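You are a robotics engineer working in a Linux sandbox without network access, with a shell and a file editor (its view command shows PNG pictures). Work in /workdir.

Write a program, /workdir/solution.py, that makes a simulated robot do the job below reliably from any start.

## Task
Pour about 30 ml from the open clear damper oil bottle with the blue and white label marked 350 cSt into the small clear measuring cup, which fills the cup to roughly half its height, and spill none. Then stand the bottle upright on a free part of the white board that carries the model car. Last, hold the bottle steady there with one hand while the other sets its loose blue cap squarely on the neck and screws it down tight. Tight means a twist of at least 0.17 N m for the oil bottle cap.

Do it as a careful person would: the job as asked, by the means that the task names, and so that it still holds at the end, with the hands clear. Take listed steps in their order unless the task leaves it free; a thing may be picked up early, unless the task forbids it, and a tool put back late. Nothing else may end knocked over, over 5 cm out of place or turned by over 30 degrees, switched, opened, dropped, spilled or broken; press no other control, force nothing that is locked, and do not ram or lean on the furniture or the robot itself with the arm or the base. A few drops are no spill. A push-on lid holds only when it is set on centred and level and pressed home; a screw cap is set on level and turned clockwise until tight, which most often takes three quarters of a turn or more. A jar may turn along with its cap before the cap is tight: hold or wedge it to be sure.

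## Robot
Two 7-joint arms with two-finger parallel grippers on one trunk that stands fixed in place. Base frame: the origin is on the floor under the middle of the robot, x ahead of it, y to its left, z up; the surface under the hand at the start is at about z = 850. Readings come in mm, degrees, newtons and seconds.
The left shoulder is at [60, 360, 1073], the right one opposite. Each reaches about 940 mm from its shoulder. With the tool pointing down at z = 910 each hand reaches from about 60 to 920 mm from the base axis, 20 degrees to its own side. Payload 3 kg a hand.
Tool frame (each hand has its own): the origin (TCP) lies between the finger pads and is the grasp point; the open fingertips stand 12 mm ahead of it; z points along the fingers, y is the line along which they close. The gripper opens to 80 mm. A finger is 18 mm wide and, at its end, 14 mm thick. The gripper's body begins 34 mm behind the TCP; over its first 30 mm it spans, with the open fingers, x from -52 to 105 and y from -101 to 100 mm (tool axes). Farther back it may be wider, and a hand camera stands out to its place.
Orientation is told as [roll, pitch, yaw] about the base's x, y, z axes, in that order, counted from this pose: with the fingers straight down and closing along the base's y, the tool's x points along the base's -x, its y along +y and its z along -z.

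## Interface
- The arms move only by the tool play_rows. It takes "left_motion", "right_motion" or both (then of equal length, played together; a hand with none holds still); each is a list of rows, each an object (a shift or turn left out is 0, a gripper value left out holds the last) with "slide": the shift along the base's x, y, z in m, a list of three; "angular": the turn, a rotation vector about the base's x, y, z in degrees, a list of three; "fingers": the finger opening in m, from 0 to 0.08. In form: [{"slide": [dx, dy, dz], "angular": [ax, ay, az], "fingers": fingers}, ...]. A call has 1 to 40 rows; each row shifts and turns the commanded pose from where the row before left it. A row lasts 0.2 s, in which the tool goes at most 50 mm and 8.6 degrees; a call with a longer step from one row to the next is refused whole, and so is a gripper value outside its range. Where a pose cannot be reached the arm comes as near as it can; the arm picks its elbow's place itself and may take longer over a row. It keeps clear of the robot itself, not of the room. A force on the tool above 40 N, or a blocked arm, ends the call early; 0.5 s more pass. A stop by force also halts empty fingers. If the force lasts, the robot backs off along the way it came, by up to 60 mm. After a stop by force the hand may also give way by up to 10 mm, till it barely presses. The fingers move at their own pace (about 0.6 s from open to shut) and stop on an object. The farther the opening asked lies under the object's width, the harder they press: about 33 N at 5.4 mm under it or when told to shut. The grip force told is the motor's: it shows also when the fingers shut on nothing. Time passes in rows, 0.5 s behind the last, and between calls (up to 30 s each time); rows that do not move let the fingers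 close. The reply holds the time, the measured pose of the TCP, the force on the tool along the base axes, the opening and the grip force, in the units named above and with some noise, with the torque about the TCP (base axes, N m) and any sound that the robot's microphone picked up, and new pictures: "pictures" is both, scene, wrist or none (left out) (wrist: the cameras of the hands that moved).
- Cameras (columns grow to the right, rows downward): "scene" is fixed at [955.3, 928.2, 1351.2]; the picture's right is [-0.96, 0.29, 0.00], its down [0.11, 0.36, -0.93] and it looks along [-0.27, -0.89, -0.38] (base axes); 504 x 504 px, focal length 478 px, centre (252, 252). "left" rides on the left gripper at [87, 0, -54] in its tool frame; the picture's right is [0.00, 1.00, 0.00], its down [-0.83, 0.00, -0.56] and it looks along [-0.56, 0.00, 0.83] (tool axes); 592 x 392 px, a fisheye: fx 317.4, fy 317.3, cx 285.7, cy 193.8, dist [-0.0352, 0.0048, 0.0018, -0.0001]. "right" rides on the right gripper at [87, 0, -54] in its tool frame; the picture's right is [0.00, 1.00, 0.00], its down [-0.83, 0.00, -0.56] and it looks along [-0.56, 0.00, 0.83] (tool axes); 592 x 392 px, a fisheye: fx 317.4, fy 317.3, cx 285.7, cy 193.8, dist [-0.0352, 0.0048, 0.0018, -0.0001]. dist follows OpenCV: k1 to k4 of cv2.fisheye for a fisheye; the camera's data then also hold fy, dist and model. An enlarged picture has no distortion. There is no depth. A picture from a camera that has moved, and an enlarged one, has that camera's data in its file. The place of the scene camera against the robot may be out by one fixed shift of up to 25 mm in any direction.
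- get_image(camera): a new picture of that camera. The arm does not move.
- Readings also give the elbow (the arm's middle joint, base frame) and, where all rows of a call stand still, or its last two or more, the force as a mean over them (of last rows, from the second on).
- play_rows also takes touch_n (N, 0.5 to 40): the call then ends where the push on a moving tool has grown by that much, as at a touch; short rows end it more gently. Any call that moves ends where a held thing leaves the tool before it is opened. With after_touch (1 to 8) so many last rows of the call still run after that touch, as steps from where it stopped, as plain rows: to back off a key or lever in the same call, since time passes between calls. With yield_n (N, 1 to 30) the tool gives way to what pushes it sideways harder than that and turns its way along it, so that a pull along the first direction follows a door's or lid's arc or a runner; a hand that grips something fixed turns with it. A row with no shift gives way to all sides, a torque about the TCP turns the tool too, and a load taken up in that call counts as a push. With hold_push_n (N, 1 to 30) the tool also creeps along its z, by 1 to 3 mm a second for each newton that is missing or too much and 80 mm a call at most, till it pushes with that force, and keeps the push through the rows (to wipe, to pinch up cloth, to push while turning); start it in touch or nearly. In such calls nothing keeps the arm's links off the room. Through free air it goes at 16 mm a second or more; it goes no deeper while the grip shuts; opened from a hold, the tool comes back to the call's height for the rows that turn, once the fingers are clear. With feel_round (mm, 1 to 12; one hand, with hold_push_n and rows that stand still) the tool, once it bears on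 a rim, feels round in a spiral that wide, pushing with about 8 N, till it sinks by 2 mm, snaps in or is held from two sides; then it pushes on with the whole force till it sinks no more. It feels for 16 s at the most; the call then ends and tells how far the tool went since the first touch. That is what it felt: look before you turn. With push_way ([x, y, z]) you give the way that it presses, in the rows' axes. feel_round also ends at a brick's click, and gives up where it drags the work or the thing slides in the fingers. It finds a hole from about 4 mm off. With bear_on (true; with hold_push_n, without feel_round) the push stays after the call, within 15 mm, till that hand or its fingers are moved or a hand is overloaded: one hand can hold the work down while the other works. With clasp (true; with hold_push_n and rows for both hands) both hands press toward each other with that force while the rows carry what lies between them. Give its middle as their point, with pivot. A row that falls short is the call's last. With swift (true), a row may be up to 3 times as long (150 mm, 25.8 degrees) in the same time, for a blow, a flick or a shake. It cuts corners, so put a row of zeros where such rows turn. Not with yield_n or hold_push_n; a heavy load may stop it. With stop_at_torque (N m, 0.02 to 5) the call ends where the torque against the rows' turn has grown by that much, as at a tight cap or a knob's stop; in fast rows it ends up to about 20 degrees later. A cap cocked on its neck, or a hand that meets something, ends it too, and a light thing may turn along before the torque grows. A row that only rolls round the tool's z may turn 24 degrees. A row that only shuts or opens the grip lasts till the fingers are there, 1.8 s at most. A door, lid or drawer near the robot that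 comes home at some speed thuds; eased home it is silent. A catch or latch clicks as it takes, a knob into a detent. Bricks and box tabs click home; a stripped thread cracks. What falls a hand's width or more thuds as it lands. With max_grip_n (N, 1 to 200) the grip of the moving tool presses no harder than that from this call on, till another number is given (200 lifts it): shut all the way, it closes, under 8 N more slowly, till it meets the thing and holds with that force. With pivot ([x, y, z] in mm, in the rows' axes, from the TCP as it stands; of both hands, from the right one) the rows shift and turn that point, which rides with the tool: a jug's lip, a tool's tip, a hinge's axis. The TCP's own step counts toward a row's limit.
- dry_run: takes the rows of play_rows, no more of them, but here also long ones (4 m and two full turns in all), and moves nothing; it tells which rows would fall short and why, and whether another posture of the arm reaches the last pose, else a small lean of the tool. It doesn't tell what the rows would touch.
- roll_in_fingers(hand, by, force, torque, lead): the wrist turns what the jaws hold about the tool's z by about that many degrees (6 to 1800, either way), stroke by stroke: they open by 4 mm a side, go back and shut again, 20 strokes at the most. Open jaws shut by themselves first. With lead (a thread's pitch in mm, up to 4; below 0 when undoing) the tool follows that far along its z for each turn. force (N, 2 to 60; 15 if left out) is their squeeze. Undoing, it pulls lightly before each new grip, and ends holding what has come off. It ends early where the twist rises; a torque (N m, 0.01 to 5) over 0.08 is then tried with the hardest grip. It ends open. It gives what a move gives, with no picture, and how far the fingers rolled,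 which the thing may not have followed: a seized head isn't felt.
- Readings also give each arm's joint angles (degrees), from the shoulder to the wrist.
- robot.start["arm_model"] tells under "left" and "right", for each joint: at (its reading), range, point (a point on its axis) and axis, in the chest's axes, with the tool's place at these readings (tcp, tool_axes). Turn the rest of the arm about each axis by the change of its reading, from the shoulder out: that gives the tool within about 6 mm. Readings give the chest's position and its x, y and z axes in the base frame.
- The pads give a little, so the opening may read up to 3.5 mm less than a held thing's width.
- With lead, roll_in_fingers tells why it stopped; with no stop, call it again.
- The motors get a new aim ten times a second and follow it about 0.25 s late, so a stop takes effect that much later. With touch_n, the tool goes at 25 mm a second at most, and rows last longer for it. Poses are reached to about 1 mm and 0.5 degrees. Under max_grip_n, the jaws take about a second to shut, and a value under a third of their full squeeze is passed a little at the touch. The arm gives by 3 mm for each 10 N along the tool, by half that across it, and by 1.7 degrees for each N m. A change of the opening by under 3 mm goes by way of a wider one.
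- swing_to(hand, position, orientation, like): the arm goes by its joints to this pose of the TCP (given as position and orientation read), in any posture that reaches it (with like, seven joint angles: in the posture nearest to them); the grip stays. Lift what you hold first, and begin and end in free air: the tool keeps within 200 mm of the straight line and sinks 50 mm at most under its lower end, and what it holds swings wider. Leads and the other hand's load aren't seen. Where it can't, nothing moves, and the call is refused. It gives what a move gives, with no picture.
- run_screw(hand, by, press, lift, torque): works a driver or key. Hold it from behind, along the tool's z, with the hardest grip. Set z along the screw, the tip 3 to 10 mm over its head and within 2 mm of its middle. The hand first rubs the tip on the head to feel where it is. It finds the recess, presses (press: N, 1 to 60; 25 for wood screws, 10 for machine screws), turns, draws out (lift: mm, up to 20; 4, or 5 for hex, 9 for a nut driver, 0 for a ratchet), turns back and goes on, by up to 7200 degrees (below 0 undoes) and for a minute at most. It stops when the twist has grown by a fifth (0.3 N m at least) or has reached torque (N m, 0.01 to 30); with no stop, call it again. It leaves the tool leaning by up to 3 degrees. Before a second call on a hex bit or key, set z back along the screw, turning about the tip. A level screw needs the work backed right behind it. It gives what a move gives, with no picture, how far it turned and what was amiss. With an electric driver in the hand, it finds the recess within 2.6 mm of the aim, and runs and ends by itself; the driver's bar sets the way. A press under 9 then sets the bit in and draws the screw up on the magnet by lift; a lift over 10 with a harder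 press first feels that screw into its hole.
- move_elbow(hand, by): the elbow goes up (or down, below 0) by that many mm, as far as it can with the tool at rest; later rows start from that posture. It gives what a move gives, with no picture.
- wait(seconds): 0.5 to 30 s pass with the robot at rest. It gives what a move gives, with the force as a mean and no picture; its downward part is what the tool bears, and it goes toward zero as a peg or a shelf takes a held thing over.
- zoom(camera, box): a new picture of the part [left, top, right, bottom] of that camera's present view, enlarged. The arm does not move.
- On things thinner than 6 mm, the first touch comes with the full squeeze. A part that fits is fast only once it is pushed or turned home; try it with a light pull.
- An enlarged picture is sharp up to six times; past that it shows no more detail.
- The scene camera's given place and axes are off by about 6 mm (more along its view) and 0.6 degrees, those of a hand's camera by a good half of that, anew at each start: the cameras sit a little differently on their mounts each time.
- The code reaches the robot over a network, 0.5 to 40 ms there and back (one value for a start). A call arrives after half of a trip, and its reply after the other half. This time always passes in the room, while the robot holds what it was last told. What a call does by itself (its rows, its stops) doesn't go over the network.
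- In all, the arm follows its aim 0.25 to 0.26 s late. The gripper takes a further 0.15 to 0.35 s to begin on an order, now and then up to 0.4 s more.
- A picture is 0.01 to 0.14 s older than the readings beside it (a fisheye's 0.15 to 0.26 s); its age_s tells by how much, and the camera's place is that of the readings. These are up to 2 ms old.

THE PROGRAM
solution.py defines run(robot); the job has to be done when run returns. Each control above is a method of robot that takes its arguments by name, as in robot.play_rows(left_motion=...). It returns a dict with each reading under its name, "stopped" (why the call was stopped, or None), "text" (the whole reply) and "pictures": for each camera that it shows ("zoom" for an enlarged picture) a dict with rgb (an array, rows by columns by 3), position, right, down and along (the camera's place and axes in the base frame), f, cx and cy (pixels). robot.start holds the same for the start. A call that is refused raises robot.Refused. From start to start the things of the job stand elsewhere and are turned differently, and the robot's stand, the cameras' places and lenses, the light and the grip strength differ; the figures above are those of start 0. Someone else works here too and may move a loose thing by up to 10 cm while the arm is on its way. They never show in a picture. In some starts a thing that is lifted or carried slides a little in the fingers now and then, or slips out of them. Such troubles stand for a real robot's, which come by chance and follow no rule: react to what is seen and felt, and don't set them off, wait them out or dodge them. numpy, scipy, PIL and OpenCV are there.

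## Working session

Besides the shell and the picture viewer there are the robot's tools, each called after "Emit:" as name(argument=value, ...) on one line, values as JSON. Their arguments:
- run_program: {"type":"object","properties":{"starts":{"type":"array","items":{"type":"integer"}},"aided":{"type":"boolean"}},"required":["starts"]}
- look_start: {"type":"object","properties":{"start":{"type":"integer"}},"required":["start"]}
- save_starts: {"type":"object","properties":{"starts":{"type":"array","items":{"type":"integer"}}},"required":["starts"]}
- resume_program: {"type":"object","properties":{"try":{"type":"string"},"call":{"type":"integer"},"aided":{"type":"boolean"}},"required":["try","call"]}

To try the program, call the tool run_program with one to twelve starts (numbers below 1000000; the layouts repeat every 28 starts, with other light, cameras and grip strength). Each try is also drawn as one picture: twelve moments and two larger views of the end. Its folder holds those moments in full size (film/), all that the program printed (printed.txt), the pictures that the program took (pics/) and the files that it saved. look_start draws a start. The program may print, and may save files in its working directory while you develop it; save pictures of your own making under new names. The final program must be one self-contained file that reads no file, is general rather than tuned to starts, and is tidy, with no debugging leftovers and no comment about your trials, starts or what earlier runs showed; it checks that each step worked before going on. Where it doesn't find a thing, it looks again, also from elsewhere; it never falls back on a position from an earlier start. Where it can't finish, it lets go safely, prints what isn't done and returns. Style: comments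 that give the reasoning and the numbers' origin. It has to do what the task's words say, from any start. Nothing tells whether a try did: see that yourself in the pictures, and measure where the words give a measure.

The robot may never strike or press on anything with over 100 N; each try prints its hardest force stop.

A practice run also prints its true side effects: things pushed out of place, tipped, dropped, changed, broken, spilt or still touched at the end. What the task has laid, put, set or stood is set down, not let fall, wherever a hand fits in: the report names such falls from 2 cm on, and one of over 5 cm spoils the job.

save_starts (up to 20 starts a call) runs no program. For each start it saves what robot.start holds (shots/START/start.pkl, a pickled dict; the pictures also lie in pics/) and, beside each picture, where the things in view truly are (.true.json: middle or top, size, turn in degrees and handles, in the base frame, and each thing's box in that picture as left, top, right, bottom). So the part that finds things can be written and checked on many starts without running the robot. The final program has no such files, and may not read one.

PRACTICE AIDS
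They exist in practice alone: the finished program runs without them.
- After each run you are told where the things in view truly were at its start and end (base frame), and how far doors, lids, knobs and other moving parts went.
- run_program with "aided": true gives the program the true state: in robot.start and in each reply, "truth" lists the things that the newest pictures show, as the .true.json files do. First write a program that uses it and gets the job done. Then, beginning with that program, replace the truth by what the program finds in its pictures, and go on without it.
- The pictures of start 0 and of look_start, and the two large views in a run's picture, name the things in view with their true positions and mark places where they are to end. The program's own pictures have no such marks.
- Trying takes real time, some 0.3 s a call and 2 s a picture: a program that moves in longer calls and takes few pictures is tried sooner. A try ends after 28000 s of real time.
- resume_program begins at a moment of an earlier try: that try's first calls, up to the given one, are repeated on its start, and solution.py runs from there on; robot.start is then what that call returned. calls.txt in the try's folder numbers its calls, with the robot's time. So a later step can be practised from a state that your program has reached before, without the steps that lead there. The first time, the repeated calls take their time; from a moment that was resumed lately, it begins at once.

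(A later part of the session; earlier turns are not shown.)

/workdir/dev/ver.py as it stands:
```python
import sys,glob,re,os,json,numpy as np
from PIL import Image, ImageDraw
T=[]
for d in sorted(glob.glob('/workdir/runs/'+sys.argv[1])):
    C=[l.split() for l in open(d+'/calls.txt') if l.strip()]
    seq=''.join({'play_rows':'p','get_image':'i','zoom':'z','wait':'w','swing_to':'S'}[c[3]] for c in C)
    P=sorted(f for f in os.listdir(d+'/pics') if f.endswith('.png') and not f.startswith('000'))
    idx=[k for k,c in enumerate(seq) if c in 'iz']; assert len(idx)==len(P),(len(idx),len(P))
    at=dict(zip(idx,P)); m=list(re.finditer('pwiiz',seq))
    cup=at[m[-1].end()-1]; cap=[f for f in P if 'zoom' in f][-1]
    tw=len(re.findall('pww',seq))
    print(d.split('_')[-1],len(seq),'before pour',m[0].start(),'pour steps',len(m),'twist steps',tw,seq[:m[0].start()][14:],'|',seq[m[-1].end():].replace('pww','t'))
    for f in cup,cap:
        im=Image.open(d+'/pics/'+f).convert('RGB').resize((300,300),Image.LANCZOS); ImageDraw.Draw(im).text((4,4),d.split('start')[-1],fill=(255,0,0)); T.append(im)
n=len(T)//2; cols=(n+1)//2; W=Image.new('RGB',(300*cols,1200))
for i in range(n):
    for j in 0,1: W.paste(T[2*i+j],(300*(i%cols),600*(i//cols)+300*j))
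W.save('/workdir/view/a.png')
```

Emit:
run_program(starts=[1400,1403,1405,1407,1409,1412,1415,1418,1421,1423,1425,1427])

```text
start 1400: the program ran to its end; ended at 217 s after 168 calls; force stops 0; side effects: none; picture: runs/034_start1400/film.png
truly, at the start (base frame, mm): damper oil bottle middle [539.0, -17.0, 905.0], turned -8.0 degrees; measuring cup middle [693.0, 359.0, 882.0], turned -15.0 degrees; set-up board middle [908.0, 50.0, 860.0], turned -90.0 degrees; oil bottle cap middle [680.0, -170.0, 861.0], turned -90.0 degrees; wheel hub middle [749.0, 4.0, 904.0], turned to 0.0 degrees (shut 0.0, open 360.0); rear axle middle [749.0, 42.0, 904.0], turned to 0.0 degrees (shut 0.0, open 360.0)
truly, at the end (base frame, mm): damper oil bottle middle [733.0, -66.0, 922.0], turned -16.0 degrees; measuring cup middle [693.0, 359.0, 882.0], turned -15.0 degrees; set-up board middle [908.0, 50.0, 860.0], turned -90.0 degrees; oil bottle cap middle [733.0, -66.0, 973.0], turned 60.0 degrees; wheel hub middle [749.0, 4.0, 904.0], turned to 0.0 degrees (shut 0.0, open 360.0); pinion gear middle [771.0, 17.0, 907.0], turned to -0.0 degrees (shut 0.0, open 360.0); rear axle middle [749.0, 42.0, 904.0], turned to 0.0 degrees (shut 0.0, open 360.0); spur gear middle [760.0, -254.0, 859.0], turned -90.0 degrees; parts tray middle [760.0, -280.0, 863.0], turned -90.0 degrees; plus battery plug middle [822.0, 85.0, 913.0], turned -69.0 degrees; model car chassis middle [873.0, 50.0, 918.0], turned -90.0 degrees; plus battery lead middle [853.0, 78.0, 914.0]; car stand middle [840.0, 56.0, 877.0], turned -90.0 degrees; minus battery lead middle [851.0, 69.0, 903.0]; spur gear middle [760.0, -304.0, 859.0], turned -90.0 degrees; tie rod middle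 [934.0, 33.0, 914.0], turned to -0.0 degrees (shut -15.0, open 15.0)
truly, parts that move: wheel hub turns from 0 (shut) to 360 (open) degrees: 0 at the start, 0 to 0 on the way, 0 at the end; rear axle turns from 0 (shut) to 360 (open) degrees: 0 at the start, 0 to 0 on the way, 0 at the end; tie rod turns from -15 (shut) to 15 (open) degrees: 0 at the start, 0 to 0 on the way, -0 at the end; tie rod turns from -15 (shut) to 15 (open) degrees: 0 at the start, 0 to 0 on the way, 0 at the end; tie rod turns from -15 (shut) to 15 (open) degrees: -0 at the start, -0 to -0 on the way, -0 at the end; pinion gear turns from 0 (shut) to 360 (open) degrees: -0 at the start, -0 to -0 on the way, -0 at the end; steering knuckle turns from -8 (shut) to 95 (open) degrees: 0 at the start, 0 to 0 on the way, 0 at the end; lap timer reset key slides from 0 (shut) to 1 (open) mm: -0 at the start, -0 to -0 on the way, -0 at the end
Poured about 31 ml.
The bottle stands on the board.
The cap is tight at 0.29 N m.

start 1403: the program ran to its end; ended at 216 s after 169 calls; force stops 0; side effects: none; picture: runs/034_start1403/film.png
truly, at the start (base frame, mm): damper oil bottle middle [542.0, 214.0, 905.0], turned 13.0 degrees; measuring cup middle [640.0, 337.0, 882.0], turned 9.0 degrees; set-up board middle [858.0, 50.0, 860.0], turned -90.0 degrees; wheel hub middle [699.0, 4.0, 904.0], turned to 0.0 degrees (shut 0.0, open 360.0); rear axle middle [699.0, 42.0, 904.0], turned to 0.0 degrees (shut 0.0, open 360.0); oil bottle cap middle [630.0, -170.0, 861.0], turned -90.0 degrees
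truly, at the end (base frame, mm): damper oil bottle middle [682.0, -61.0, 922.0], turned -33.0 degrees; measuring cup middle [640.0, 337.0, 882.0], turned 9.0 degrees; set-up board middle [858.0, 50.0, 860.0], turned -90.0 degrees; oil bottle cap middle [682.0, -61.0, 973.0], turned 72.0 degrees; wheel hub middle [699.0, 4.0, 904.0], turned to 0.0 degrees (shut 0.0, open 360.0); pinion gear middle [721.0, 17.0, 907.0], turned to -0.0 degrees (shut 0.0, open 360.0); rear axle middle [699.0, 42.0, 904.0], turned to 0.0 degrees (shut 0.0, open 360.0); spur gear middle [710.0, -254.0, 859.0], turned -90.0 degrees; plus battery plug middle [772.0, 85.0, 913.0], turned -69.0 degrees; parts tray middle [710.0, -280.0, 863.0], turned -90.0 degrees; model car chassis middle [823.0, 50.0, 918.0], turned -90.0 degrees; car stand middle [790.0, 56.0, 877.0], turned -90.0 degrees; plus battery lead middle [803.0, 78.0, 914.0]; minus battery lead middle [801.0, 69.0, 903.0]; spur gear middle [710.0, -304.0, 859.0], turned -90.0 degrees; tie rod middle [884.0, 33.0, 914.0], turned to -0.0 degrees (shut -15.0, open 15.0)
truly, parts that move: wheel hub turns from 0 (shut) to 360 (open) degrees: 0 at the start, 0 to 0 on the way, 0 at the end; rear axle turns from 0 (shut) to 360 (open) degrees: 0 at the start, 0 to 0 on the way, 0 at the end; lap timer reset key slides from 0 (shut) to 1 (open) mm: -0 at the start, -0 to -0 on the way, -0 at the end; transmitter steering wheel turns from 0 (shut) to 35 (open) degrees: 0 at the start, 0 to 0 on the way, 0 at the end; tie rod turns from -15 (shut) to 15 (open) degrees: 0 at the start, 0 to 0 on the way, -0 at the end; steering knuckle turns from -25 (shut) to 25 (open) degrees: 0 at the start, 0 to 0 on the way, 0 at the end; pinion gear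 turns from 0 (shut) to 360 (open) degrees: -0 at the start, -0 to -0 on the way, -0 at the end; car power switch slides from 0 (shut) to 4 (open) mm: 0 at the start, 0 to 0 on the way, 0 at the end
Poured about 29 ml.
The bottle stands on the board.
The cap is tight at 0.30 N m.

start 1405: the program ran to its end; ended at 206 s after 161 calls; force stops 0; side effects: none; picture: runs/034_start1405/film.png
truly, at the start (base frame, mm): damper oil bottle middle [404.0, 42.0, 905.0], turned 163.0 degrees; measuring cup middle [641.0, 339.0, 882.0], turned 56.0 degrees; set-up board middle [858.0, 50.0, 860.0], turned -90.0 degrees; oil bottle cap middle [630.0, -170.0, 861.0], turned -90.0 degrees; wheel hub middle [699.0, 4.0, 904.0], turned to 0.0 degrees (shut 0.0, open 360.0); spur gear middle [710.0, -254.0, 859.0], turned -90.0 degrees; parts tray middle [710.0, -280.0, 863.0], turned -90.0 degrees; spur gear middle [710.0, -304.0, 859.0], turned -90.0 degrees; rear axle middle [699.0, 42.0, 904.0], turned to 0.0 degrees (shut 0.0, open 360.0); battery pack middle [700.0, 470.0, 862.0], turned -83.0 degrees; cleaning swab middle [765.0, 302.0, 855.0], turned -22.0 degrees; battery pack middle [768.0, 425.0, 862.0], turned -86.0 degrees; transmitter power switch middle [905.0, 538.0, 1043.0], slid to 0.0 (shut 0.0, open 10.0); transmitter steering wheel middle [867.0, 580.0, 1005.0], turned to 0.0 degrees (shut 0.0, open 35.0); damper cap middle [900.0, 397.0, 911.0], turned -90.0 degrees; battery pack middle [835.0, 420.0, 862.0], turned -93.0 degrees
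truly, at the end (base frame, mm): damper oil bottle middle [684.0, -70.0, 922.0], turned 148.0 degrees; measuring cup middle [641.0, 339.0, 882.0], turned 56.0 degrees; set-up board middle [858.0, 50.0, 860.0], turned -90.0 degrees; oil bottle cap middle [684.0, -70.0, 973.0], turned 64.0 degrees; wheel hub middle [699.0, 4.0, 904.0], turned to 0.0 degrees (shut 0.0, open 360.0); pinion gear middle [721.0, 17.0, 907.0], turned to -0.0 degrees (shut 0.0, open 360.0); rear axle middle [699.0, 42.0, 904.0], turned to 0.0 degrees (shut 0.0, open 360.0); spur gear middle [710.0, -254.0, 859.0], turned -90.0 degrees; parts tray middle [710.0, -280.0, 863.0], turned -90.0 degrees; plus battery plug middle [772.0, 85.0, 913.0], turned -69.0 degrees; model car chassis middle [823.0, 50.0, 918.0], turned -90.0 degrees; spur gear middle [710.0, -304.0, 859.0], turned -90.0 degrees; car stand middle [790.0, 56.0, 877.0], turned -90.0 degrees; plus battery lead middle [803.0, 78.0, 914.0]; minus battery lead middle [801.0, 69.0, 903.0]; tie rod middle [884.0, 33.0, 914.0], turned to -0.0 degrees (shut -15.0, open 15.0)
truly, parts that move: wheel hub turns from 0 (shut) to 360 (open) degrees: 0 at the start, 0 to 0 on the way, 0 at the end; rear axle turns from 0 (shut) to 360 (open) degrees: 0 at the start, 0 to 0 on the way, 0 at the end; transmitter power switch slides from 0 (shut) to 10 (open) mm: 0 at the start, 0 to 0 on the way, 0 at the end; transmitter steering wheel turns from 0 (shut) to 35 (open) degrees: 0 at the start, 0 to 0 on the way, 0 at the end; lap timer reset key slides from 0 (shut) to 1 (open) mm: -0 at the start, -0 to -0 on the way, -0 at the end; pinion gear turns from 0 (shut) to 360 (open) degrees: -0 at the start, -0 to -0 on the way, -0 at the end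; tie rod turns from -15 (shut) to 15 (open) degrees: 0 at the start, 0 to 0 on the way, -0 at the end; car power switch slides from 0 (shut) to 4 (open) mm: 0 at the start, 0 to 0 on the way, 0 at the end
Poured about 30 ml.
The bottle stands on the board.
The cap is tight at 0.26 N m.

start 1407: the program ran to its end; ended at 215 s after 169 calls; force stops 0; side effects: none; picture: runs/034_start1407/film.png
truly, at the start (base frame, mm): damper oil bottle middle [530.0, -246.0, 905.0], turned 161.0 degrees; measuring cup middle [623.0, 231.0, 882.0], turned 177.0 degrees; set-up board middle [858.0, 0.0, 860.0], turned -90.0 degrees; rear axle middle [699.0, -8.0, 904.0], turned to 0.0 degrees (shut 0.0, open 360.0); pinion gear middle [721.0, -33.0, 907.0], turned to -0.0 degrees (shut 0.0, open 360.0); plus battery lead middle [803.0, 28.0, 914.0]; wheel hub middle [699.0, -46.0, 904.0], turned to 0.0 degrees (shut 0.0, open 360.0); minus battery lead middle [801.0, 19.0, 903.0]; model car chassis middle [823.0, 0.0, 918.0], turned -90.0 degrees; car stand middle [790.0, 6.0, 877.0], turned -90.0 degrees; gear grease lid middle [842.0, 106.0, 884.0], turned -87.0 degrees; jar holder middle [842.0, 106.0, 879.0], turned -108.0 degrees; gear grease jar middle [842.0, 106.0, 877.0], turned -87.0 degrees; tie rod middle [868.0, 21.0, 916.0], turned to 0.0 degrees (shut -15.0, open 15.0); cleaning swab middle [765.0, 252.0, 855.0], turned -22.0 degrees; oil bottle cap middle [630.0, -220.0, 861.0], turned -90.0 degrees
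truly, at the end (base frame, mm): damper oil bottle middle [680.0, -118.0, 922.0], turned -179.0 degrees; measuring cup middle [623.0, 231.0, 882.0], turned 177.0 degrees; set-up board middle [858.0, 0.0, 860.0], turned -90.0 degrees; oil bottle cap middle [680.0, -118.0, 973.0], turned 49.0 degrees; wheel hub middle [699.0, -46.0, 904.0], turned to 0.0 degrees (shut 0.0, open 360.0); pinion gear middle [721.0, -33.0, 907.0], turned to -0.0 degrees (shut 0.0, open 360.0); rear axle middle [699.0, -8.0, 904.0], turned to 0.0 degrees (shut 0.0, open 360.0); spur gear middle [710.0, -304.0, 859.0], turned -90.0 degrees; parts tray middle [710.0, -330.0, 863.0], turned -90.0 degrees; plus battery plug middle [772.0, 35.0, 913.0], turned -69.0 degrees; model car chassis middle [823.0, 0.0, 918.0], turned -90.0 degrees; plus battery lead middle [803.0, 28.0, 914.0]; car stand middle [790.0, 6.0, 877.0], turned -90.0 degrees; minus battery lead middle [801.0, 19.0, 903.0]; spur gear middle [710.0, -354.0, 859.0], turned -90.0 degrees; minus battery plug middle [779.0, 30.0, 891.0], turned -127.0 degrees
truly, parts that move: rear axle turns from 0 (shut) to 360 (open) degrees: 0 at the start, 0 to 0 on the way, 0 at the end; pinion gear turns from 0 (shut) to 360 (open) degrees: -0 at the start, -0 to -0 on the way, -0 at the end; wheel hub turns from 0 (shut) to 360 (open) degrees: 0 at the start, 0 to 0 on the way, 0 at the end; tie rod turns from -15 (shut) to 15 (open) degrees: 0 at the start, 0 to 0 on the way, -0 at the end; tie rod turns from -15 (shut) to 15 (open) degrees: 0 at the start, 0 to 0 on the way, 0 at the end; tie rod turns from -15 (shut) to 15 (open) degrees: -0 at the start, -0 to -0 on the way, -0 at the end; lap timer reset key slides from 0 (shut)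 to 1 (open) mm: -0 at the start, -0 to -0 on the way, -0 at the end; transmitter steering wheel turns from 0 (shut) to 35 (open) degrees: 0 at the start, 0 to 0 on the way, 0 at the end
Poured about 31 ml.
The bottle stands on the board.
The cap is tight at 0.27 N m.

start 1409: the program ran to its end; ended at 250 s after 206 calls; force stops 0; side effects: none; picture: runs/034_start1409/film.png
truly, at the start (base frame, mm): damper oil bottle middle [382.0, 76.0, 905.0], turned -22.0 degrees; measuring cup middle [656.0, 329.0, 882.0], turned -53.0 degrees; set-up board middle [858.0, 100.0, 860.0], turned -90.0 degrees; oil bottle cap middle [630.0, -120.0, 861.0], turned -90.0 degrees; wheel hub middle [699.0, 54.0, 904.0], turned to 0.0 degrees (shut 0.0, open 360.0); pinion gear middle [721.0, 67.0, 907.0], turned to -0.0 degrees (shut 0.0, open 360.0); spur gear middle [710.0, -204.0, 859.0], turned -90.0 degrees; rear axle middle [699.0, 92.0, 904.0], turned to 0.0 degrees (shut 0.0, open 360.0); parts tray middle [710.0, -230.0, 863.0], turned -90.0 degrees; spur gear middle [710.0, -254.0, 859.0], turned -90.0 degrees; model car chassis middle [823.0, 100.0, 918.0], turned -90.0 degrees; battery pack middle [700.0, 520.0, 862.0], turned -83.0 degrees; plus battery lead middle [803.0, 128.0, 914.0]; cleaning swab middle [765.0, 352.0, 855.0], turned -22.0 degrees; car stand middle [790.0, 106.0, 877.0], turned -90.0 degrees; battery pack middle [768.0, 475.0, 862.0], turned -86.0 degrees
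truly, at the end (base frame, mm): damper oil bottle middle [675.0, -22.0, 922.0], turned -5.0 degrees; measuring cup middle [656.0, 329.0, 882.0], turned -53.0 degrees; set-up board middle [858.0, 100.0, 860.0], turned -90.0 degrees; oil bottle cap middle [675.0, -22.0, 973.0], turned 62.0 degrees; wheel hub middle [699.0, 54.0, 904.0], turned to 0.0 degrees (shut 0.0, open 360.0); pinion gear middle [721.0, 67.0, 907.0], turned to -0.0 degrees (shut 0.0, open 360.0); rear axle middle [699.0, 92.0, 904.0], turned to 0.0 degrees (shut 0.0, open 360.0); spur gear middle [710.0, -204.0, 859.0], turned -90.0 degrees; parts tray middle [710.0, -230.0, 863.0], turned -90.0 degrees; plus battery plug middle [772.0, 135.0, 913.0], turned -69.0 degrees; spur gear middle [710.0, -254.0, 859.0], turned -90.0 degrees; model car chassis middle [823.0, 100.0, 918.0], turned -90.0 degrees; plus battery lead middle [803.0, 128.0, 914.0]; minus battery lead middle [801.0, 119.0, 903.0]; car stand middle [790.0, 106.0, 877.0], turned -90.0 degrees; tie rod middle [884.0, 83.0, 914.0], turned to -0.0 degrees (shut -15.0, open 15.0)
truly, parts that move: wheel hub turns from 0 (shut) to 360 (open) degrees: 0 at the start, 0 to 0 on the way, 0 at the end; pinion gear turns from 0 (shut) to 360 (open) degrees: -0 at the start, -0 to -0 on the way, -0 at the end; rear axle turns from 0 (shut) to 360 (open) degrees: 0 at the start, 0 to 0 on the way, 0 at the end; tie rod turns from -15 (shut) to 15 (open) degrees: 0 at the start, 0 to 0 on the way, -0 at the end; stub axle turns from 0 (shut) to 360 (open) degrees: -0 at the start, -0 to -0 on the way, -0 at the end; tie rod turns from -15 (shut) to 15 (open) degrees: -0 at the start, -0 to -0 on the way, -0 at the end; tie rod turns from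 -15 (shut) to 15 (open) degrees: 0 at the start, 0 to 0 on the way, 0 at the end
Poured about 30 ml.
The bottle stands on the board.
The cap is tight at 0.29 N m.

start 1412: the program ran to its end; ended at 205 s after 164 calls; force stops 0; side effects: none; picture: runs/034_start1412/film.png
truly, at the start (base frame, mm): damper oil bottle middle [539.0, 137.0, 905.0], turned -53.0 degrees; measuring cup middle [675.0, 265.0, 882.0], turned 117.0 degrees; set-up board middle [908.0, 50.0, 860.0], turned -90.0 degrees; oil bottle cap middle [680.0, -170.0, 861.0], turned -90.0 degrees; spur gear middle [760.0, -254.0, 859.0], turned -90.0 degrees; parts tray middle [760.0, -280.0, 863.0], turned -90.0 degrees; spur gear middle [760.0, -304.0, 859.0], turned -90.0 degrees; wheel hub middle [749.0, 4.0, 904.0], turned to 0.0 degrees (shut 0.0, open 360.0); rear axle middle [749.0, 42.0, 904.0], turned to 0.0 degrees (shut 0.0, open 360.0); dusting brush middle [738.0, -444.0, 858.0], turned -20.0 degrees
truly, at the end (base frame, mm): damper oil bottle middle [739.0, -67.0, 922.0], turned -85.0 degrees; measuring cup middle [675.0, 265.0, 882.0], turned 117.0 degrees; set-up board middle [908.0, 50.0, 860.0], turned -90.0 degrees; oil bottle cap middle [739.0, -67.0, 973.0], turned 58.0 degrees; wheel hub middle [749.0, 4.0, 904.0], turned to 0.0 degrees (shut 0.0, open 360.0); pinion gear middle [771.0, 17.0, 907.0], turned to -0.0 degrees (shut 0.0, open 360.0); rear axle middle [749.0, 42.0, 904.0], turned to 0.0 degrees (shut 0.0, open 360.0); spur gear middle [760.0, -254.0, 859.0], turned -90.0 degrees; parts tray middle [760.0, -280.0, 863.0], turned -90.0 degrees; plus battery plug middle [822.0, 85.0, 913.0], turned -69.0 degrees; car stand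 middle [840.0, 56.0, 877.0], turned -90.0 degrees; model car chassis middle [873.0, 50.0, 918.0], turned -90.0 degrees; plus battery lead middle [853.0, 78.0, 914.0]; minus battery lead middle [851.0, 69.0, 903.0]; spur gear middle [760.0, -304.0, 859.0], turned -90.0 degrees; tie rod middle [934.0, 33.0, 914.0], turned to -0.0 degrees (shut -15.0, open 15.0)
truly, parts that move: wheel hub turns from 0 (shut) to 360 (open) degrees: 0 at the start, 0 to 0 on the way, 0 at the end; rear axle turns from 0 (shut) to 360 (open) degrees: 0 at the start, 0 to 0 on the way, 0 at the end; tie rod turns from -15 (shut) to 15 (open) degrees: 0 at the start, 0 to 0 on the way, 0 at the end; tie rod turns from -15 (shut) to 15 (open) degrees: -0 at the start, -0 to -0 on the way, -0 at the end; pinion gear turns from 0 (shut) to 360 (open) degrees: -0 at the start, -0 to -0 on the way, -0 at the end; tie rod turns from -15 (shut) to 15 (open) degrees: 0 at the start, 0 to 0 on the way, -0 at the end; stub axle turns from 0 (shut) to 360 (open) degrees: -0 at the start, -0 to -0 on the way, -0 at the end
Poured about 29 ml.
The bottle stands on the board.
The cap is tight at 0.28 N m.

start 1415: the program ran to its end; ended at 204 s after 161 calls; force stops 0; side effects: none; picture: runs/034_start1415/film.png
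truly, at the start (base frame, mm): damper oil bottle middle [409.0, 122.0, 905.0], turned -123.0 degrees; measuring cup middle [698.0, 354.0, 882.0], turned -47.0 degrees; set-up board middle [908.0, 100.0, 860.0], turned -90.0 degrees; oil bottle cap middle [680.0, -120.0, 861.0], turned -90.0 degrees; spur gear middle [760.0, -204.0, 859.0], turned -90.0 degrees; wheel hub middle [749.0, 54.0, 904.0], turned to 0.0 degrees (shut 0.0, open 360.0); parts tray middle [760.0, -230.0, 863.0], turned -90.0 degrees; spur gear middle [760.0, -254.0, 859.0], turned -90.0 degrees; rear axle middle [749.0, 92.0, 904.0], turned to 0.0 degrees (shut 0.0, open 360.0); battery pack middle [750.0, 520.0, 862.0], turned -83.0 degrees; cleaning swab middle [815.0, 352.0, 855.0], turned -22.0 degrees; battery pack middle [818.0, 475.0, 862.0], turned -86.0 degrees
truly, at the end (base frame, mm): damper oil bottle middle [734.0, -23.0, 922.0], turned -152.0 degrees; measuring cup middle [698.0, 354.0, 882.0], turned -47.0 degrees; set-up board middle [908.0, 100.0, 860.0], turned -90.0 degrees; oil bottle cap middle [734.0, -23.0, 973.0], turned 64.0 degrees; wheel hub middle [749.0, 54.0, 904.0], turned to 0.0 degrees (shut 0.0, open 360.0); pinion gear middle [771.0, 67.0, 907.0], turned to -0.0 degrees (shut 0.0, open 360.0); rear axle middle [749.0, 92.0, 904.0], turned to 0.0 degrees (shut 0.0, open 360.0); spur gear middle [760.0, -204.0, 859.0], turned -90.0 degrees; parts tray middle [760.0, -230.0, 863.0], turned -90.0 degrees; plus battery plug middle [822.0, 135.0, 913.0], turned -69.0 degrees; spur gear middle [760.0, -254.0, 859.0], turned -90.0 degrees; model car chassis middle [873.0, 100.0, 918.0], turned -90.0 degrees; plus battery lead middle [853.0, 128.0, 914.0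]; car stand middle [840.0, 106.0, 877.0], turned -90.0 degrees; minus battery lead middle [851.0, 119.0, 903.0]; tie rod middle [935.0, 83.0, 914.0], turned to -0.0 degrees (shut -15.0, open 15.0)
truly, parts that move: wheel hub turns from 0 (shut) to 360 (open) degrees: 0 at the start, 0 to 0 on the way, 0 at the end; rear axle turns from 0 (shut) to 360 (open) degrees: 0 at the start, 0 to 0 on the way, 0 at the end; pinion gear turns from 0 (shut) to 360 (open) degrees: -0 at the start, -0 to -0 on the way, -0 at the end; tie rod turns from -15 (shut) to 15 (open) degrees: 0 at the start, 0 to 0 on the way, -0 at the end; steering knuckle turns from -8 (shut) to 95 (open) degrees: 0 at the start, 0 to 0 on the way, 0 at the end; tie rod turns from -15 (shut) to 15 (open) degrees: -0 at the start, -0 to -0 on the way, -0 at the end; tie rod turns from -15 (shut) to 15 (open) degrees: 0 at the start, 0 to 0 on the way, 0 at the end; stub axle turns from 0 (shut) to 360 (open) degrees: -0 at the start, -0 to -0 on the way, -0 at the end
Poured about 29 ml.
The bottle stands on the board.
The cap is tight at 0.28 N m.

start 1418: the program ran to its end; ended at 210 s after 166 calls; force stops 0; side effects: none; picture: runs/034_start1418/film.png
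truly, at the start (base frame, mm): damper oil bottle middle [341.0, 196.0, 905.0], turned -104.0 degrees; measuring cup middle [624.0, 410.0, 882.0], turned -7.0 degrees; set-up board middle [808.0, 100.0, 860.0], turned -90.0 degrees; wheel hub middle [649.0, 54.0, 904.0], turned to 0.0 degrees (shut 0.0, open 360.0); rear axle middle [649.0, 92.0, 904.0], turned to 0.0 degrees (shut 0.0, open 360.0); oil bottle cap middle [580.0, -120.0, 861.0], turned -90.0 degrees; model car chassis middle [773.0, 100.0, 918.0], turned -90.0 degrees; car stand middle [740.0, 106.0, 877.0], turned -90.0 degrees; tie rod middle [818.0, 121.0, 916.0], turned to 0.0 degrees (shut -15.0, open 15.0); tie rod middle [835.0, 83.0, 914.0], turned to -0.0 degrees (shut -15.0, open 15.0); spur gear middle [660.0, -204.0, 859.0], turned -90.0 degrees; parts tray middle [660.0, -230.0, 863.0], turned -90.0 degrees; steering knuckle middle [857.0, 49.0, 900.0], turned to 0.0 degrees (shut -8.0, open 95.0)
truly, at the end (base frame, mm): damper oil bottle middle [630.0, -14.0, 922.0], turned -155.0 degrees; measuring cup middle [624.0, 410.0, 882.0], turned -7.0 degrees; set-up board middle [808.0, 100.0, 860.0], turned -90.0 degrees; oil bottle cap middle [630.0, -14.0, 973.0], turned 64.0 degrees; wheel hub middle [649.0, 54.0, 904.0], turned to 0.0 degrees (shut 0.0, open 360.0); pinion gear middle [671.0, 67.0, 907.0], turned to -0.0 degrees (shut 0.0, open 360.0); rear axle middle [649.0, 92.0, 904.0], turned to 0.0 degrees (shut 0.0, open 360.0); spur gear middle [660.0, -204.0, 859.0], turned -90.0 degrees; parts tray middle [660.0, -230.0, 863.0], turned -90.0 degrees; plus battery plug middle [722.0, 135.0, 913.0], turned -69.0 degrees; model car chassis middle [773.0, 100.0, 918.0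], turned -90.0 degrees; car stand middle [740.0, 106.0, 877.0], turned -90.0 degrees; plus battery lead middle [753.0, 128.0, 914.0]; minus battery lead middle [751.0, 119.0, 903.0]; spur gear middle [660.0, -254.0, 859.0], turned -90.0 degrees; tie rod middle [835.0, 83.0, 914.0], turned to -0.0 degrees (shut -15.0, open 15.0)
truly, parts that move: wheel hub turns from 0 (shut) to 360 (open) degrees: 0 at the start, 0 to 0 on the way, 0 at the end; rear axle turns from 0 (shut) to 360 (open) degrees: 0 at the start, 0 to 0 on the way, 0 at the end; tie rod turns from -15 (shut) to 15 (open) degrees: 0 at the start, 0 to 0 on the way, 0 at the end; tie rod turns from -15 (shut) to 15 (open) degrees: -0 at the start, -0 to -0 on the way, -0 at the end; steering knuckle turns from -8 (shut) to 95 (open) degrees: 0 at the start, 0 to 0 on the way, 0 at the end; tie rod turns from -15 (shut) to 15 (open) degrees: 0 at the start, 0 to 0 on the way, -0 at the end; pinion gear turns from 0 (shut) to 360 (open) degrees: -0 at the start, -0 to -0 on the way, -0 at the end; stub axle turns from 0 (shut) to 360 (open) degrees: -0 at the start, -0 to -0 on the way, -0 at the end
Poured about 31 ml.
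The bottle stands on the board.
The cap is tight at 0.26 N m.

start 1421: the program ran to its end; ended at 233 s after 176 calls; force stops 0; side effects: none; picture: runs/034_start1421/film.png
truly, at the start (base frame, mm): damper oil bottle middle [519.0, -226.0, 905.0], turned 13.0 degrees; measuring cup middle [616.0, 248.0, 882.0], turned -57.0 degrees; set-up board middle [808.0, 50.0, 860.0], turned -90.0 degrees; spur gear middle [660.0, -304.0, 859.0], turned -90.0 degrees; parts tray middle [660.0, -280.0, 863.0], turned -90.0 degrees; spur gear middle [660.0, -254.0, 859.0], turned -90.0 degrees; oil bottle cap middle [580.0, -170.0, 861.0], turned -90.0 degrees; dusting brush middle [638.0, -444.0, 858.0], turned -20.0 degrees; rear axle middle [649.0, 42.0, 904.0], turned to 0.0 degrees (shut 0.0, open 360.0); wheel hub middle [649.0, 4.0, 904.0], turned to 0.0 degrees (shut 0.0, open 360.0); hex driver middle [815.0, -376.0, 938.0], turned -90.0 degrees; pinion gear middle [671.0, 17.0, 907.0], turned to -0.0 degrees (shut 0.0, open 360.0); hex driver middle [815.0, -412.0, 938.0], turned -90.0 degrees; plus battery plug middle [722.0, 85.0, 913.0], turned -69.0 degrees; hex driver middle [815.0, -448.0, 938.0], turned -90.0 degrees; driver stand middle [815.0, -430.0, 876.0], turned -90.0 degrees
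truly, at the end (base frame, mm): damper oil bottle middle [629.0, -65.0, 922.0], turned 20.0 degrees; measuring cup middle [616.0, 248.0, 882.0], turned -57.0 degrees; set-up board middle [808.0, 50.0, 860.0], turned -90.0 degrees; oil bottle cap middle [629.0, -65.0, 973.0], turned 39.0 degrees; wheel hub middle [649.0, 4.0, 904.0], turned to 0.0 degrees (shut 0.0, open 360.0); pinion gear middle [671.0, 17.0, 907.0], turned to -0.0 degrees (shut 0.0, open 360.0); rear axle middle [649.0, 42.0, 904.0], turned to 0.0 degrees (shut 0.0, open 360.0); spur gear middle [660.0, -254.0, 859.0], turned -90.0 degrees; parts tray middle [660.0, -280.0, 863.0], turned -90.0 degrees; plus battery plug middle [722.0, 85.0, 913.0], turned -69.0 degrees; model car chassis middle [773.0, 50.0, 918.0], turned -90.0 degrees; plus battery lead middle [753.0, 78.0, 914.0]; car stand middle [740.0, 56.0, 877.0], turned -90.0 degrees; minus battery lead middle [751.0, 69.0, 903.0]; minus battery plug middle [729.0, 80.0, 891.0], turned -127.0 degrees; spur gear middle [660.0, -304.0, 859.0], turned -90.0 degrees
truly, parts that move: rear axle turns from 0 (shut) to 360 (open) degrees: 0 at the start, 0 to 0 on the way, 0 at the end; wheel hub turns from 0 (shut) to 360 (open) degrees: 0 at the start, 0 to 0 on the way, 0 at the end; pinion gear turns from 0 (shut) to 360 (open) degrees: -0 at the start, -0 to -0 on the way, -0 at the end; transmitter power switch slides from 0 (shut) to 10 (open) mm: 0 at the start, 0 to 0 on the way, 0 at the end; transmitter steering wheel turns from 0 (shut) to 35 (open) degrees: 0 at the start, 0 to 0 on the way, 0 at the end; tie rod turns from -15 (shut) to 15 (open) degrees: -0 at the start, -0 to -0 on the way, -0 at the end; stub axle turns from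 0 (shut) to 360 (open) degrees: -0 at the start, -0 to -0 on the way, -0 at the end; tie rod turns from -15 (shut) to 15 (open) degrees: -0 at the start, -0 to -0 on the way, -0 at the end
Poured about 31 ml.
The bottle stands on the board.
The cap is tight at 0.29 N m.

start 1423: the program ran to its end; ended at 211 s after 164 calls; force stops 0; side effects: none; picture: runs/034_start1423/film.png
truly, at the start (base frame, mm): damper oil bottle middle [475.0, 165.0, 905.0], turned -132.0 degrees; measuring cup middle [702.0, 271.0, 882.0], turned -87.0 degrees; set-up board middle [908.0, 50.0, 860.0], turned -90.0 degrees; oil bottle cap middle [680.0, -170.0, 861.0], turned -90.0 degrees; spur gear middle [760.0, -254.0, 859.0], turned -90.0 degrees; parts tray middle [760.0, -280.0, 863.0], turned -90.0 degrees; spur gear middle [760.0, -304.0, 859.0], turned -90.0 degrees; wheel hub middle [749.0, 4.0, 904.0], turned to 0.0 degrees (shut 0.0, open 360.0); pinion gear middle [771.0, 17.0, 907.0], turned to -0.0 degrees (shut 0.0, open 360.0); battery pack middle [750.0, 470.0, 862.0], turned -83.0 degrees; rear axle middle [749.0, 42.0, 904.0], turned to 0.0 degrees (shut 0.0, open 360.0); hex driver middle [915.0, -376.0, 938.0], turned -90.0 degrees; dusting brush middle [738.0, -444.0, 858.0], turned -20.0 degrees; battery pack middle [818.0, 425.0, 862.0], turned -86.0 degrees
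truly, at the end (base frame, mm): damper oil bottle middle [737.0, -69.0, 922.0], turned -171.0 degrees; measuring cup middle [702.0, 271.0, 882.0], turned -87.0 degrees; set-up board middle [908.0, 50.0, 860.0], turned -90.0 degrees; oil bottle cap middle [737.0, -69.0, 973.0], turned 39.0 degrees; wheel hub middle [749.0, 4.0, 904.0], turned to 0.0 degrees (shut 0.0, open 360.0); pinion gear middle [771.0, 17.0, 907.0], turned to -0.0 degrees (shut 0.0, open 360.0); rear axle middle [749.0, 42.0, 904.0], turned to 0.0 degrees (shut 0.0, open 360.0); spur gear middle [760.0, -254.0, 859.0], turned -90.0 degrees; parts tray middle [760.0, -280.0, 863.0], turned -90.0 degrees; plus battery plug middle [822.0, 85.0, 913.0], turned -69.0 degrees; car stand middle [840.0, 56.0, 877.0], turned -90.0 degrees; model car chassis middle [873.0, 50.0, 918.0], turned -90.0 degrees; plus battery lead middle [853.0, 78.0, 914.0]; spur gear middle [760.0, -304.0, 859.0], turned -90.0 degrees; minus battery lead middle [851.0, 69.0, 903.0]; tie rod middle [934.0, 33.0, 914.0], turned to -0.0 degrees (shut -15.0, open 15.0)
truly, parts that move: wheel hub turns from 0 (shut) to 360 (open) degrees: 0 at the start, 0 to 0 on the way, 0 at the end; pinion gear turns from 0 (shut) to 360 (open) degrees: -0 at the start, -0 to -0 on the way, -0 at the end; rear axle turns from 0 (shut) to 360 (open) degrees: 0 at the start, 0 to 0 on the way, 0 at the end; tie rod turns from -15 (shut) to 15 (open) degrees: -0 at the start, -0 to -0 on the way, -0 at the end; steering knuckle turns from -8 (shut) to 95 (open) degrees: 0 at the start, 0 to 0 on the way, 0 at the end; tie rod turns from -15 (shut) to 15 (open) degrees: -0 at the start, -0 to -0 on the way, -0 at the end; tie rod turns from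 -15 (shut) to 15 (open) degrees: 0 at the start, 0 to 0 on the way, 0 at the end; stub axle turns from 0 (shut) to 360 (open) degrees: -0 at the start, -0 to -0 on the way, -0 at the end
Poured about 30 ml.
The bottle stands on the board.
The cap is tight at 0.29 N m.

start 1425: the program ran to its end; ended at 216 s after 169 calls; force stops 0; side effects: none; picture: runs/034_start1425/film.png
truly, at the start (base frame, mm): damper oil bottle middle [532.0, 174.0, 905.0], turned -130.0 degrees; measuring cup middle [648.0, 236.0, 882.0], turned -178.0 degrees; set-up board middle [858.0, 50.0, 860.0], turned -90.0 degrees; wheel hub middle [699.0, 4.0, 904.0], turned to 0.0 degrees (shut 0.0, open 360.0); pinion gear middle [721.0, 17.0, 907.0], turned to -0.0 degrees (shut 0.0, open 360.0); rear axle middle [699.0, 42.0, 904.0], turned to 0.0 degrees (shut 0.0, open 360.0); oil bottle cap middle [630.0, -170.0, 861.0], turned -90.0 degrees; plus battery lead middle [803.0, 78.0, 914.0]; model car chassis middle [823.0, 50.0, 918.0], turned -90.0 degrees; spur gear middle [710.0, -254.0, 859.0], turned -90.0 degrees; car stand middle [790.0, 56.0, 877.0], turned -90.0 degrees; parts tray middle [710.0, -280.0, 863.0], turned -90.0 degrees; tie rod middle [884.0, 33.0, 914.0], turned to -0.0 degrees (shut -15.0, open 15.0); tie rod middle [868.0, 71.0, 916.0], turned to 0.0 degrees (shut -15.0, open 15.0); spur gear middle [710.0, -304.0, 859.0], turned -90.0 degrees; transmitter power switch middle [905.0, 538.0, 1043.0], slid to 0.0 (shut 0.0, open 10.0)
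truly, at the end (base frame, mm): damper oil bottle middle [682.0, -67.0, 922.0], turned -165.0 degrees; measuring cup middle [648.0, 236.0, 882.0], turned -178.0 degrees; set-up board middle [858.0, 50.0, 860.0], turned -90.0 degrees; oil bottle cap middle [682.0, -67.0, 973.0], turned 74.0 degrees; wheel hub middle [699.0, 4.0, 904.0], turned to 0.0 degrees (shut 0.0, open 360.0); pinion gear middle [721.0, 17.0, 907.0], turned to -0.0 degrees (shut 0.0, open 360.0); rear axle middle [699.0, 42.0, 904.0], turned to 0.0 degrees (shut 0.0, open 360.0); spur gear middle [710.0, -254.0, 859.0], turned -90.0 degrees; parts tray middle [710.0, -280.0, 863.0], turned -90.0 degrees; plus battery plug middle [772.0, 85.0, 913.0], turned -69.0 degrees; model car chassis middle [823.0, 50.0, 918.0], turned -90.0 degrees; car stand middle [790.0, 56.0, 877.0], turned -90.0 degrees; plus battery lead middle [803.0, 78.0, 914.0]; minus battery lead middle [801.0, 69.0, 903.0]; spur gear middle [710.0, -304.0, 859.0], turned -90.0 degrees; tie rod middle [884.0, 33.0, 914.0], turned to -0.0 degrees (shut -15.0, open 15.0)
truly, parts that move: wheel hub turns from 0 (shut) to 360 (open) degrees: 0 at the start, 0 to 0 on the way, 0 at the end; pinion gear turns from 0 (shut) to 360 (open) degrees: -0 at the start, -0 to -0 on the way, -0 at the end; rear axle turns from 0 (shut) to 360 (open) degrees: 0 at the start, 0 to 0 on the way, 0 at the end; tie rod turns from -15 (shut) to 15 (open) degrees: -0 at the start, -0 to -0 on the way, -0 at the end; tie rod turns from -15 (shut) to 15 (open) degrees: 0 at the start, 0 to 0 on the way, 0 at the end; transmitter power switch slides from 0 (shut) to 10 (open) mm: 0 at the start, 0 to 0 on the way, 0 at the end; transmitter steering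 wheel turns from 0 (shut) to 35 (open) degrees: 0 at the start, 0 to 0 on the way, 0 at the end; lap timer reset key slides from 0 (shut) to 1 (open) mm: -0 at the start, -0 to -0 on the way, -0 at the end
Poured about 32 ml.
The bottle stands on the board.
The cap is tight at 0.30 N m.

start 1427: the program ran to its end; ended at 209 s after 168 calls; force stops 0; side effects: none; picture: runs/034_start1427/film.png
truly, at the start (base frame, mm): damper oil bottle middle [530.0, 160.0, 905.0], turned -11.0 degrees; measuring cup middle [733.0, 187.0, 882.0], turned -94.0 degrees; set-up board middle [858.0, 0.0, 860.0], turned -90.0 degrees; oil bottle cap middle [630.0, -220.0, 861.0], turned -90.0 degrees; wheel hub middle [699.0, -46.0, 904.0], turned to 0.0 degrees (shut 0.0, open 360.0); rear axle middle [699.0, -8.0, 904.0], turned to 0.0 degrees (shut 0.0, open 360.0); battery pack middle [700.0, 420.0, 862.0], turned -83.0 degrees; battery pack middle [768.0, 375.0, 862.0], turned -86.0 degrees; spur gear middle [710.0, -304.0, 859.0], turned -90.0 degrees; cleaning swab middle [765.0, 252.0, 855.0], turned -22.0 degrees; parts tray middle [710.0, -330.0, 863.0], turned -90.0 degrees; model car chassis middle [823.0, 0.0, 918.0], turned -90.0 degrees; plus battery lead middle [803.0, 28.0, 914.0]; spur gear middle [710.0, -354.0, 859.0], turned -90.0 degrees; car stand middle [790.0, 6.0, 877.0], turned -90.0 degrees; lap timer reset key middle [708.0, 577.0, 866.0], slid to -0.0 (shut 0.0, open 1.0)
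truly, at the end (base frame, mm): damper oil bottle middle [686.0, -119.0, 922.0], turned -43.0 degrees; measuring cup middle [733.0, 187.0, 882.0], turned -94.0 degrees; set-up board middle [858.0, 0.0, 860.0], turned -90.0 degrees; oil bottle cap middle [686.0, -119.0, 973.0], turned 57.0 degrees; wheel hub middle [699.0, -46.0, 904.0], turned to 0.0 degrees (shut 0.0, open 360.0); pinion gear middle [721.0, -33.0, 907.0], turned to -0.0 degrees (shut 0.0, open 360.0); rear axle middle [699.0, -8.0, 904.0], turned to 0.0 degrees (shut 0.0, open 360.0); spur gear middle [710.0, -304.0, 859.0], turned -90.0 degrees; parts tray middle [710.0, -330.0, 863.0], turned -90.0 degrees; plus battery plug middle [772.0, 35.0, 913.0], turned -69.0 degrees; model car chassis middle [823.0, 0.0, 918.0], turned -90.0 degrees; car stand middle [790.0, 6.0, 877.0], turned -90.0 degrees; plus battery lead middle [803.0, 28.0, 914.0]; minus battery lead middle [801.0, 19.0, 903.0]; spur gear middle [710.0, -354.0, 859.0], turned -90.0 degrees; tie rod middle [884.0, -17.0, 914.0], turned to -0.0 degrees (shut -15.0, open 15.0)
truly, parts that move: wheel hub turns from 0 (shut) to 360 (open) degrees: 0 at the start, 0 to 0 on the way, 0 at the end; rear axle turns from 0 (shut) to 360 (open) degrees: 0 at the start, 0 to 0 on the way, 0 at the end; lap timer reset key slides from 0 (shut) to 1 (open) mm: -0 at the start, -0 to -0 on the way, -0 at the end; transmitter steering wheel turns from 0 (shut) to 35 (open) degrees: 0 at the start, 0 to 0 on the way, 0 at the end; transmitter power switch slides from 0 (shut) to 10 (open) mm: 0 at the start, 0 to 0 on the way, 0 at the end; lap timer start key slides from 0 (shut) to 1 (open) mm: -0 at the start, -0 to -0 on the way, -0 at the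 end; tie rod turns from -15 (shut) to 15 (open) degrees: 0 at the start, 0 to 0 on the way, -0 at the end; steering knuckle turns from -25 (shut) to 25 (open) degrees: 0 at the start, 0 to 0 on the way, 0 at the end
Poured about 31 ml.
The bottle stands on the board.
The cap is tight at 0.29 N m.
```

```bash
cd /workdir && python dev/ver.py '034*' && sed -n '24,90p' runs/034_start1409/calls.txt | awk '{printf "%s:%s:%s ",$1,$2,substr($4,1,4)}'; echo; sed -n '24,60p' runs/034_start1421/calls.txt | awk '{printf "%s:%s:%s ",$1,$2,substr($4,1,4)}'
```

```text
start1400 168 before pour 41 pour steps 6 twist steps 4 Spizpizpizpppipipipiizpipiz | pwpipipipipizpizpizpizpppizpizpizpipiipppizppizpizpwizppppppppppppppppppttttppizpizppizpp
start1403 169 before pour 41 pour steps 6 twist steps 4 Spizpizpizpppipipipiizpipiz | pwpipipipipizpizpizpizpppizpizpizpipiipppizppizpizpwizpppppppppppppppppppttttppizpizppizpp
start1405 161 before pour 41 pour steps 5 twist steps 3 Spizpizpizpppipipipiizpipiz | pwpipipipipizpizpizpizpppizpizpizpipiipppizppizpizpwizppppppppppppppppppptttppizpizppizpp
start1407 169 before pour 41 pour steps 6 twist steps 4 Spizpizpizpppipipipiizpipiz | pwpipipipipizpizpizpizpppizpizpizpipiipppizppizpizpwizpppppppppppppppppppttttppizpizppizpp
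start1409 206 before pour 73 pour steps 7 twist steps 4 SpizpizpizpppipiipippSpizpizpizpSpizpizpizpppipipipiizpipiz | pwpipipipipizpizpizpizpppizpizpizpipiipppizppizpizpwizpppppppppppppppppppttttppizpizppizpp
start1412 164 before pour 41 pour steps 5 twist steps 4 Spizpizpizpppipipipiizpipiz | pwpipipipipizpizpizpizpppizpizpizpipiipppizppizpizpwizpppppppppppppppppppttttppizpizppizpp
start1415 161 before pour 41 pour steps 5 twist steps 3 Spizpizpizpppipipipiizpipiz | pwpipipipipizpizpizpizpppizpizpizpipiipppizppizpizpwizppppppppppppppppppptttppizpizppizpp
start1418 166 before pour 41 pour steps 6 twist steps 3 Spizpizpizpppipipipiizpipiz | pwpipipipipizpizpizpizpppizpizpizpipiipppizppizpizpwizppppppppppppppppppptttppizpizppizpp
start1421 176 before pour 41 pour steps 6 twist steps 6 Spizpizpizpppipipipiizpipiz | pwpipipipipizpizpizpizpppizpizpizpipiipppizppizpizpwizppppppppppppppppppppttttttppizpizppizpp
start1423 164 before pour 41 pour steps 5 twist steps 4 Spizpizpizpppipipipiizpipiz | pwpipipipipizpizpizpizpppizpizpizpipiipppizppizpizpwizpppppppppppppppppppttttppizpizppizpp
start1425 169 before pour 41 pour steps 6 twist steps 4 Spizpizpizpppipipipiizpipiz | pwpipipipipizpizpizpizpppizpizpizpipiipppizppizpizpwizpppppppppppppppppppttttppizpizppizpp
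start1427 168 before pour 41 pour steps 6 twist steps 4 Spizpizpizpppipipipiizpipiz | pwpipipipipizpizpizpizpppizpizpizpipiipppizppizpizpwizppppppppppppppppppttttppizpizppizpp
24:27.6:zoom 25:30.7:play 26:32.0:play 27:33.7:play 28:33.7:get_ 29:35.9:play 30:35.9:get_ 31:36.0:get_ 32:37.3:play 33:37.3:get_ 34:38.6:play 35:40.1:play 36:43.0:swin 37:44.0:play 38:44.0:get_ 39:45.8:zoom 40:48.4:play 41:48.4:get_ 42:48.4:zoom 43:52.6:play 44:52.6:get_ 45:52.6:zoom 46:54.0:play 47:56.5:swin 48:57.4:play 49:57.4:get_ 50:57.4:zoom 51:59.8:play 52:59.8:get_ 53:59.8:zoom 54:61.5:play 55:61.5:get_ 56:61.5:zoom 57:64.7:play 58:66.2:play 59:67.9:play 60:67.9:get_ 61:70.3:play 62:70.3:get_ 63:74.1:play 64:74.1:get_ 65:78.3:play 66:78.4:get_ 67:78.5:get_ 68:78.6:zoom 69:81.3:play 70:81.4:get_ 71:83.4:play 72:83.4:get_ 73:83.4:zoom 74:86.6:play 75:90.1:wait 76:90.1:get_ 77:90.2:get_ 78:90.2:zoom 79:92.2:play 80:95.7:wait 81:95.7:get_ 82:95.8:get_ 83:95.8:zoom 84:97.8:play 85:101.3:wait 86:101.4:get_ 87:101.5:get_ 88:101.5:zoom 89:103.1:play 90:106.6:wait 
24:30.8:zoom 25:33.9:play 26:35.3:play 27:37.0:play 28:37.0:get_ 29:39.5:play 30:39.5:get_ 31:44.8:play 32:44.8:get_ 33:49.1:play 34:49.1:get_ 35:49.2:get_ 36:49.4:zoom 37:52.4:play 38:52.4:get_ 39:54.5:play 40:54.5:get_ 41:54.5:zoom 42:57.7:play 43:61.3:wait 44:61.3:get_ 45:61.5:get_ 46:61.5:zoom 47:63.5:play 48:67.0:wait 49:67.1:get_ 50:67.2:get_ 51:67.3:zoom 52:69.3:play 53:72.8:wait 54:72.8:get_ 55:73.0:get_ 56:73.0:zoom 57:75.0:play 58:78.6:wait 59:78.6:get_ 60:78.8:get_ 
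```

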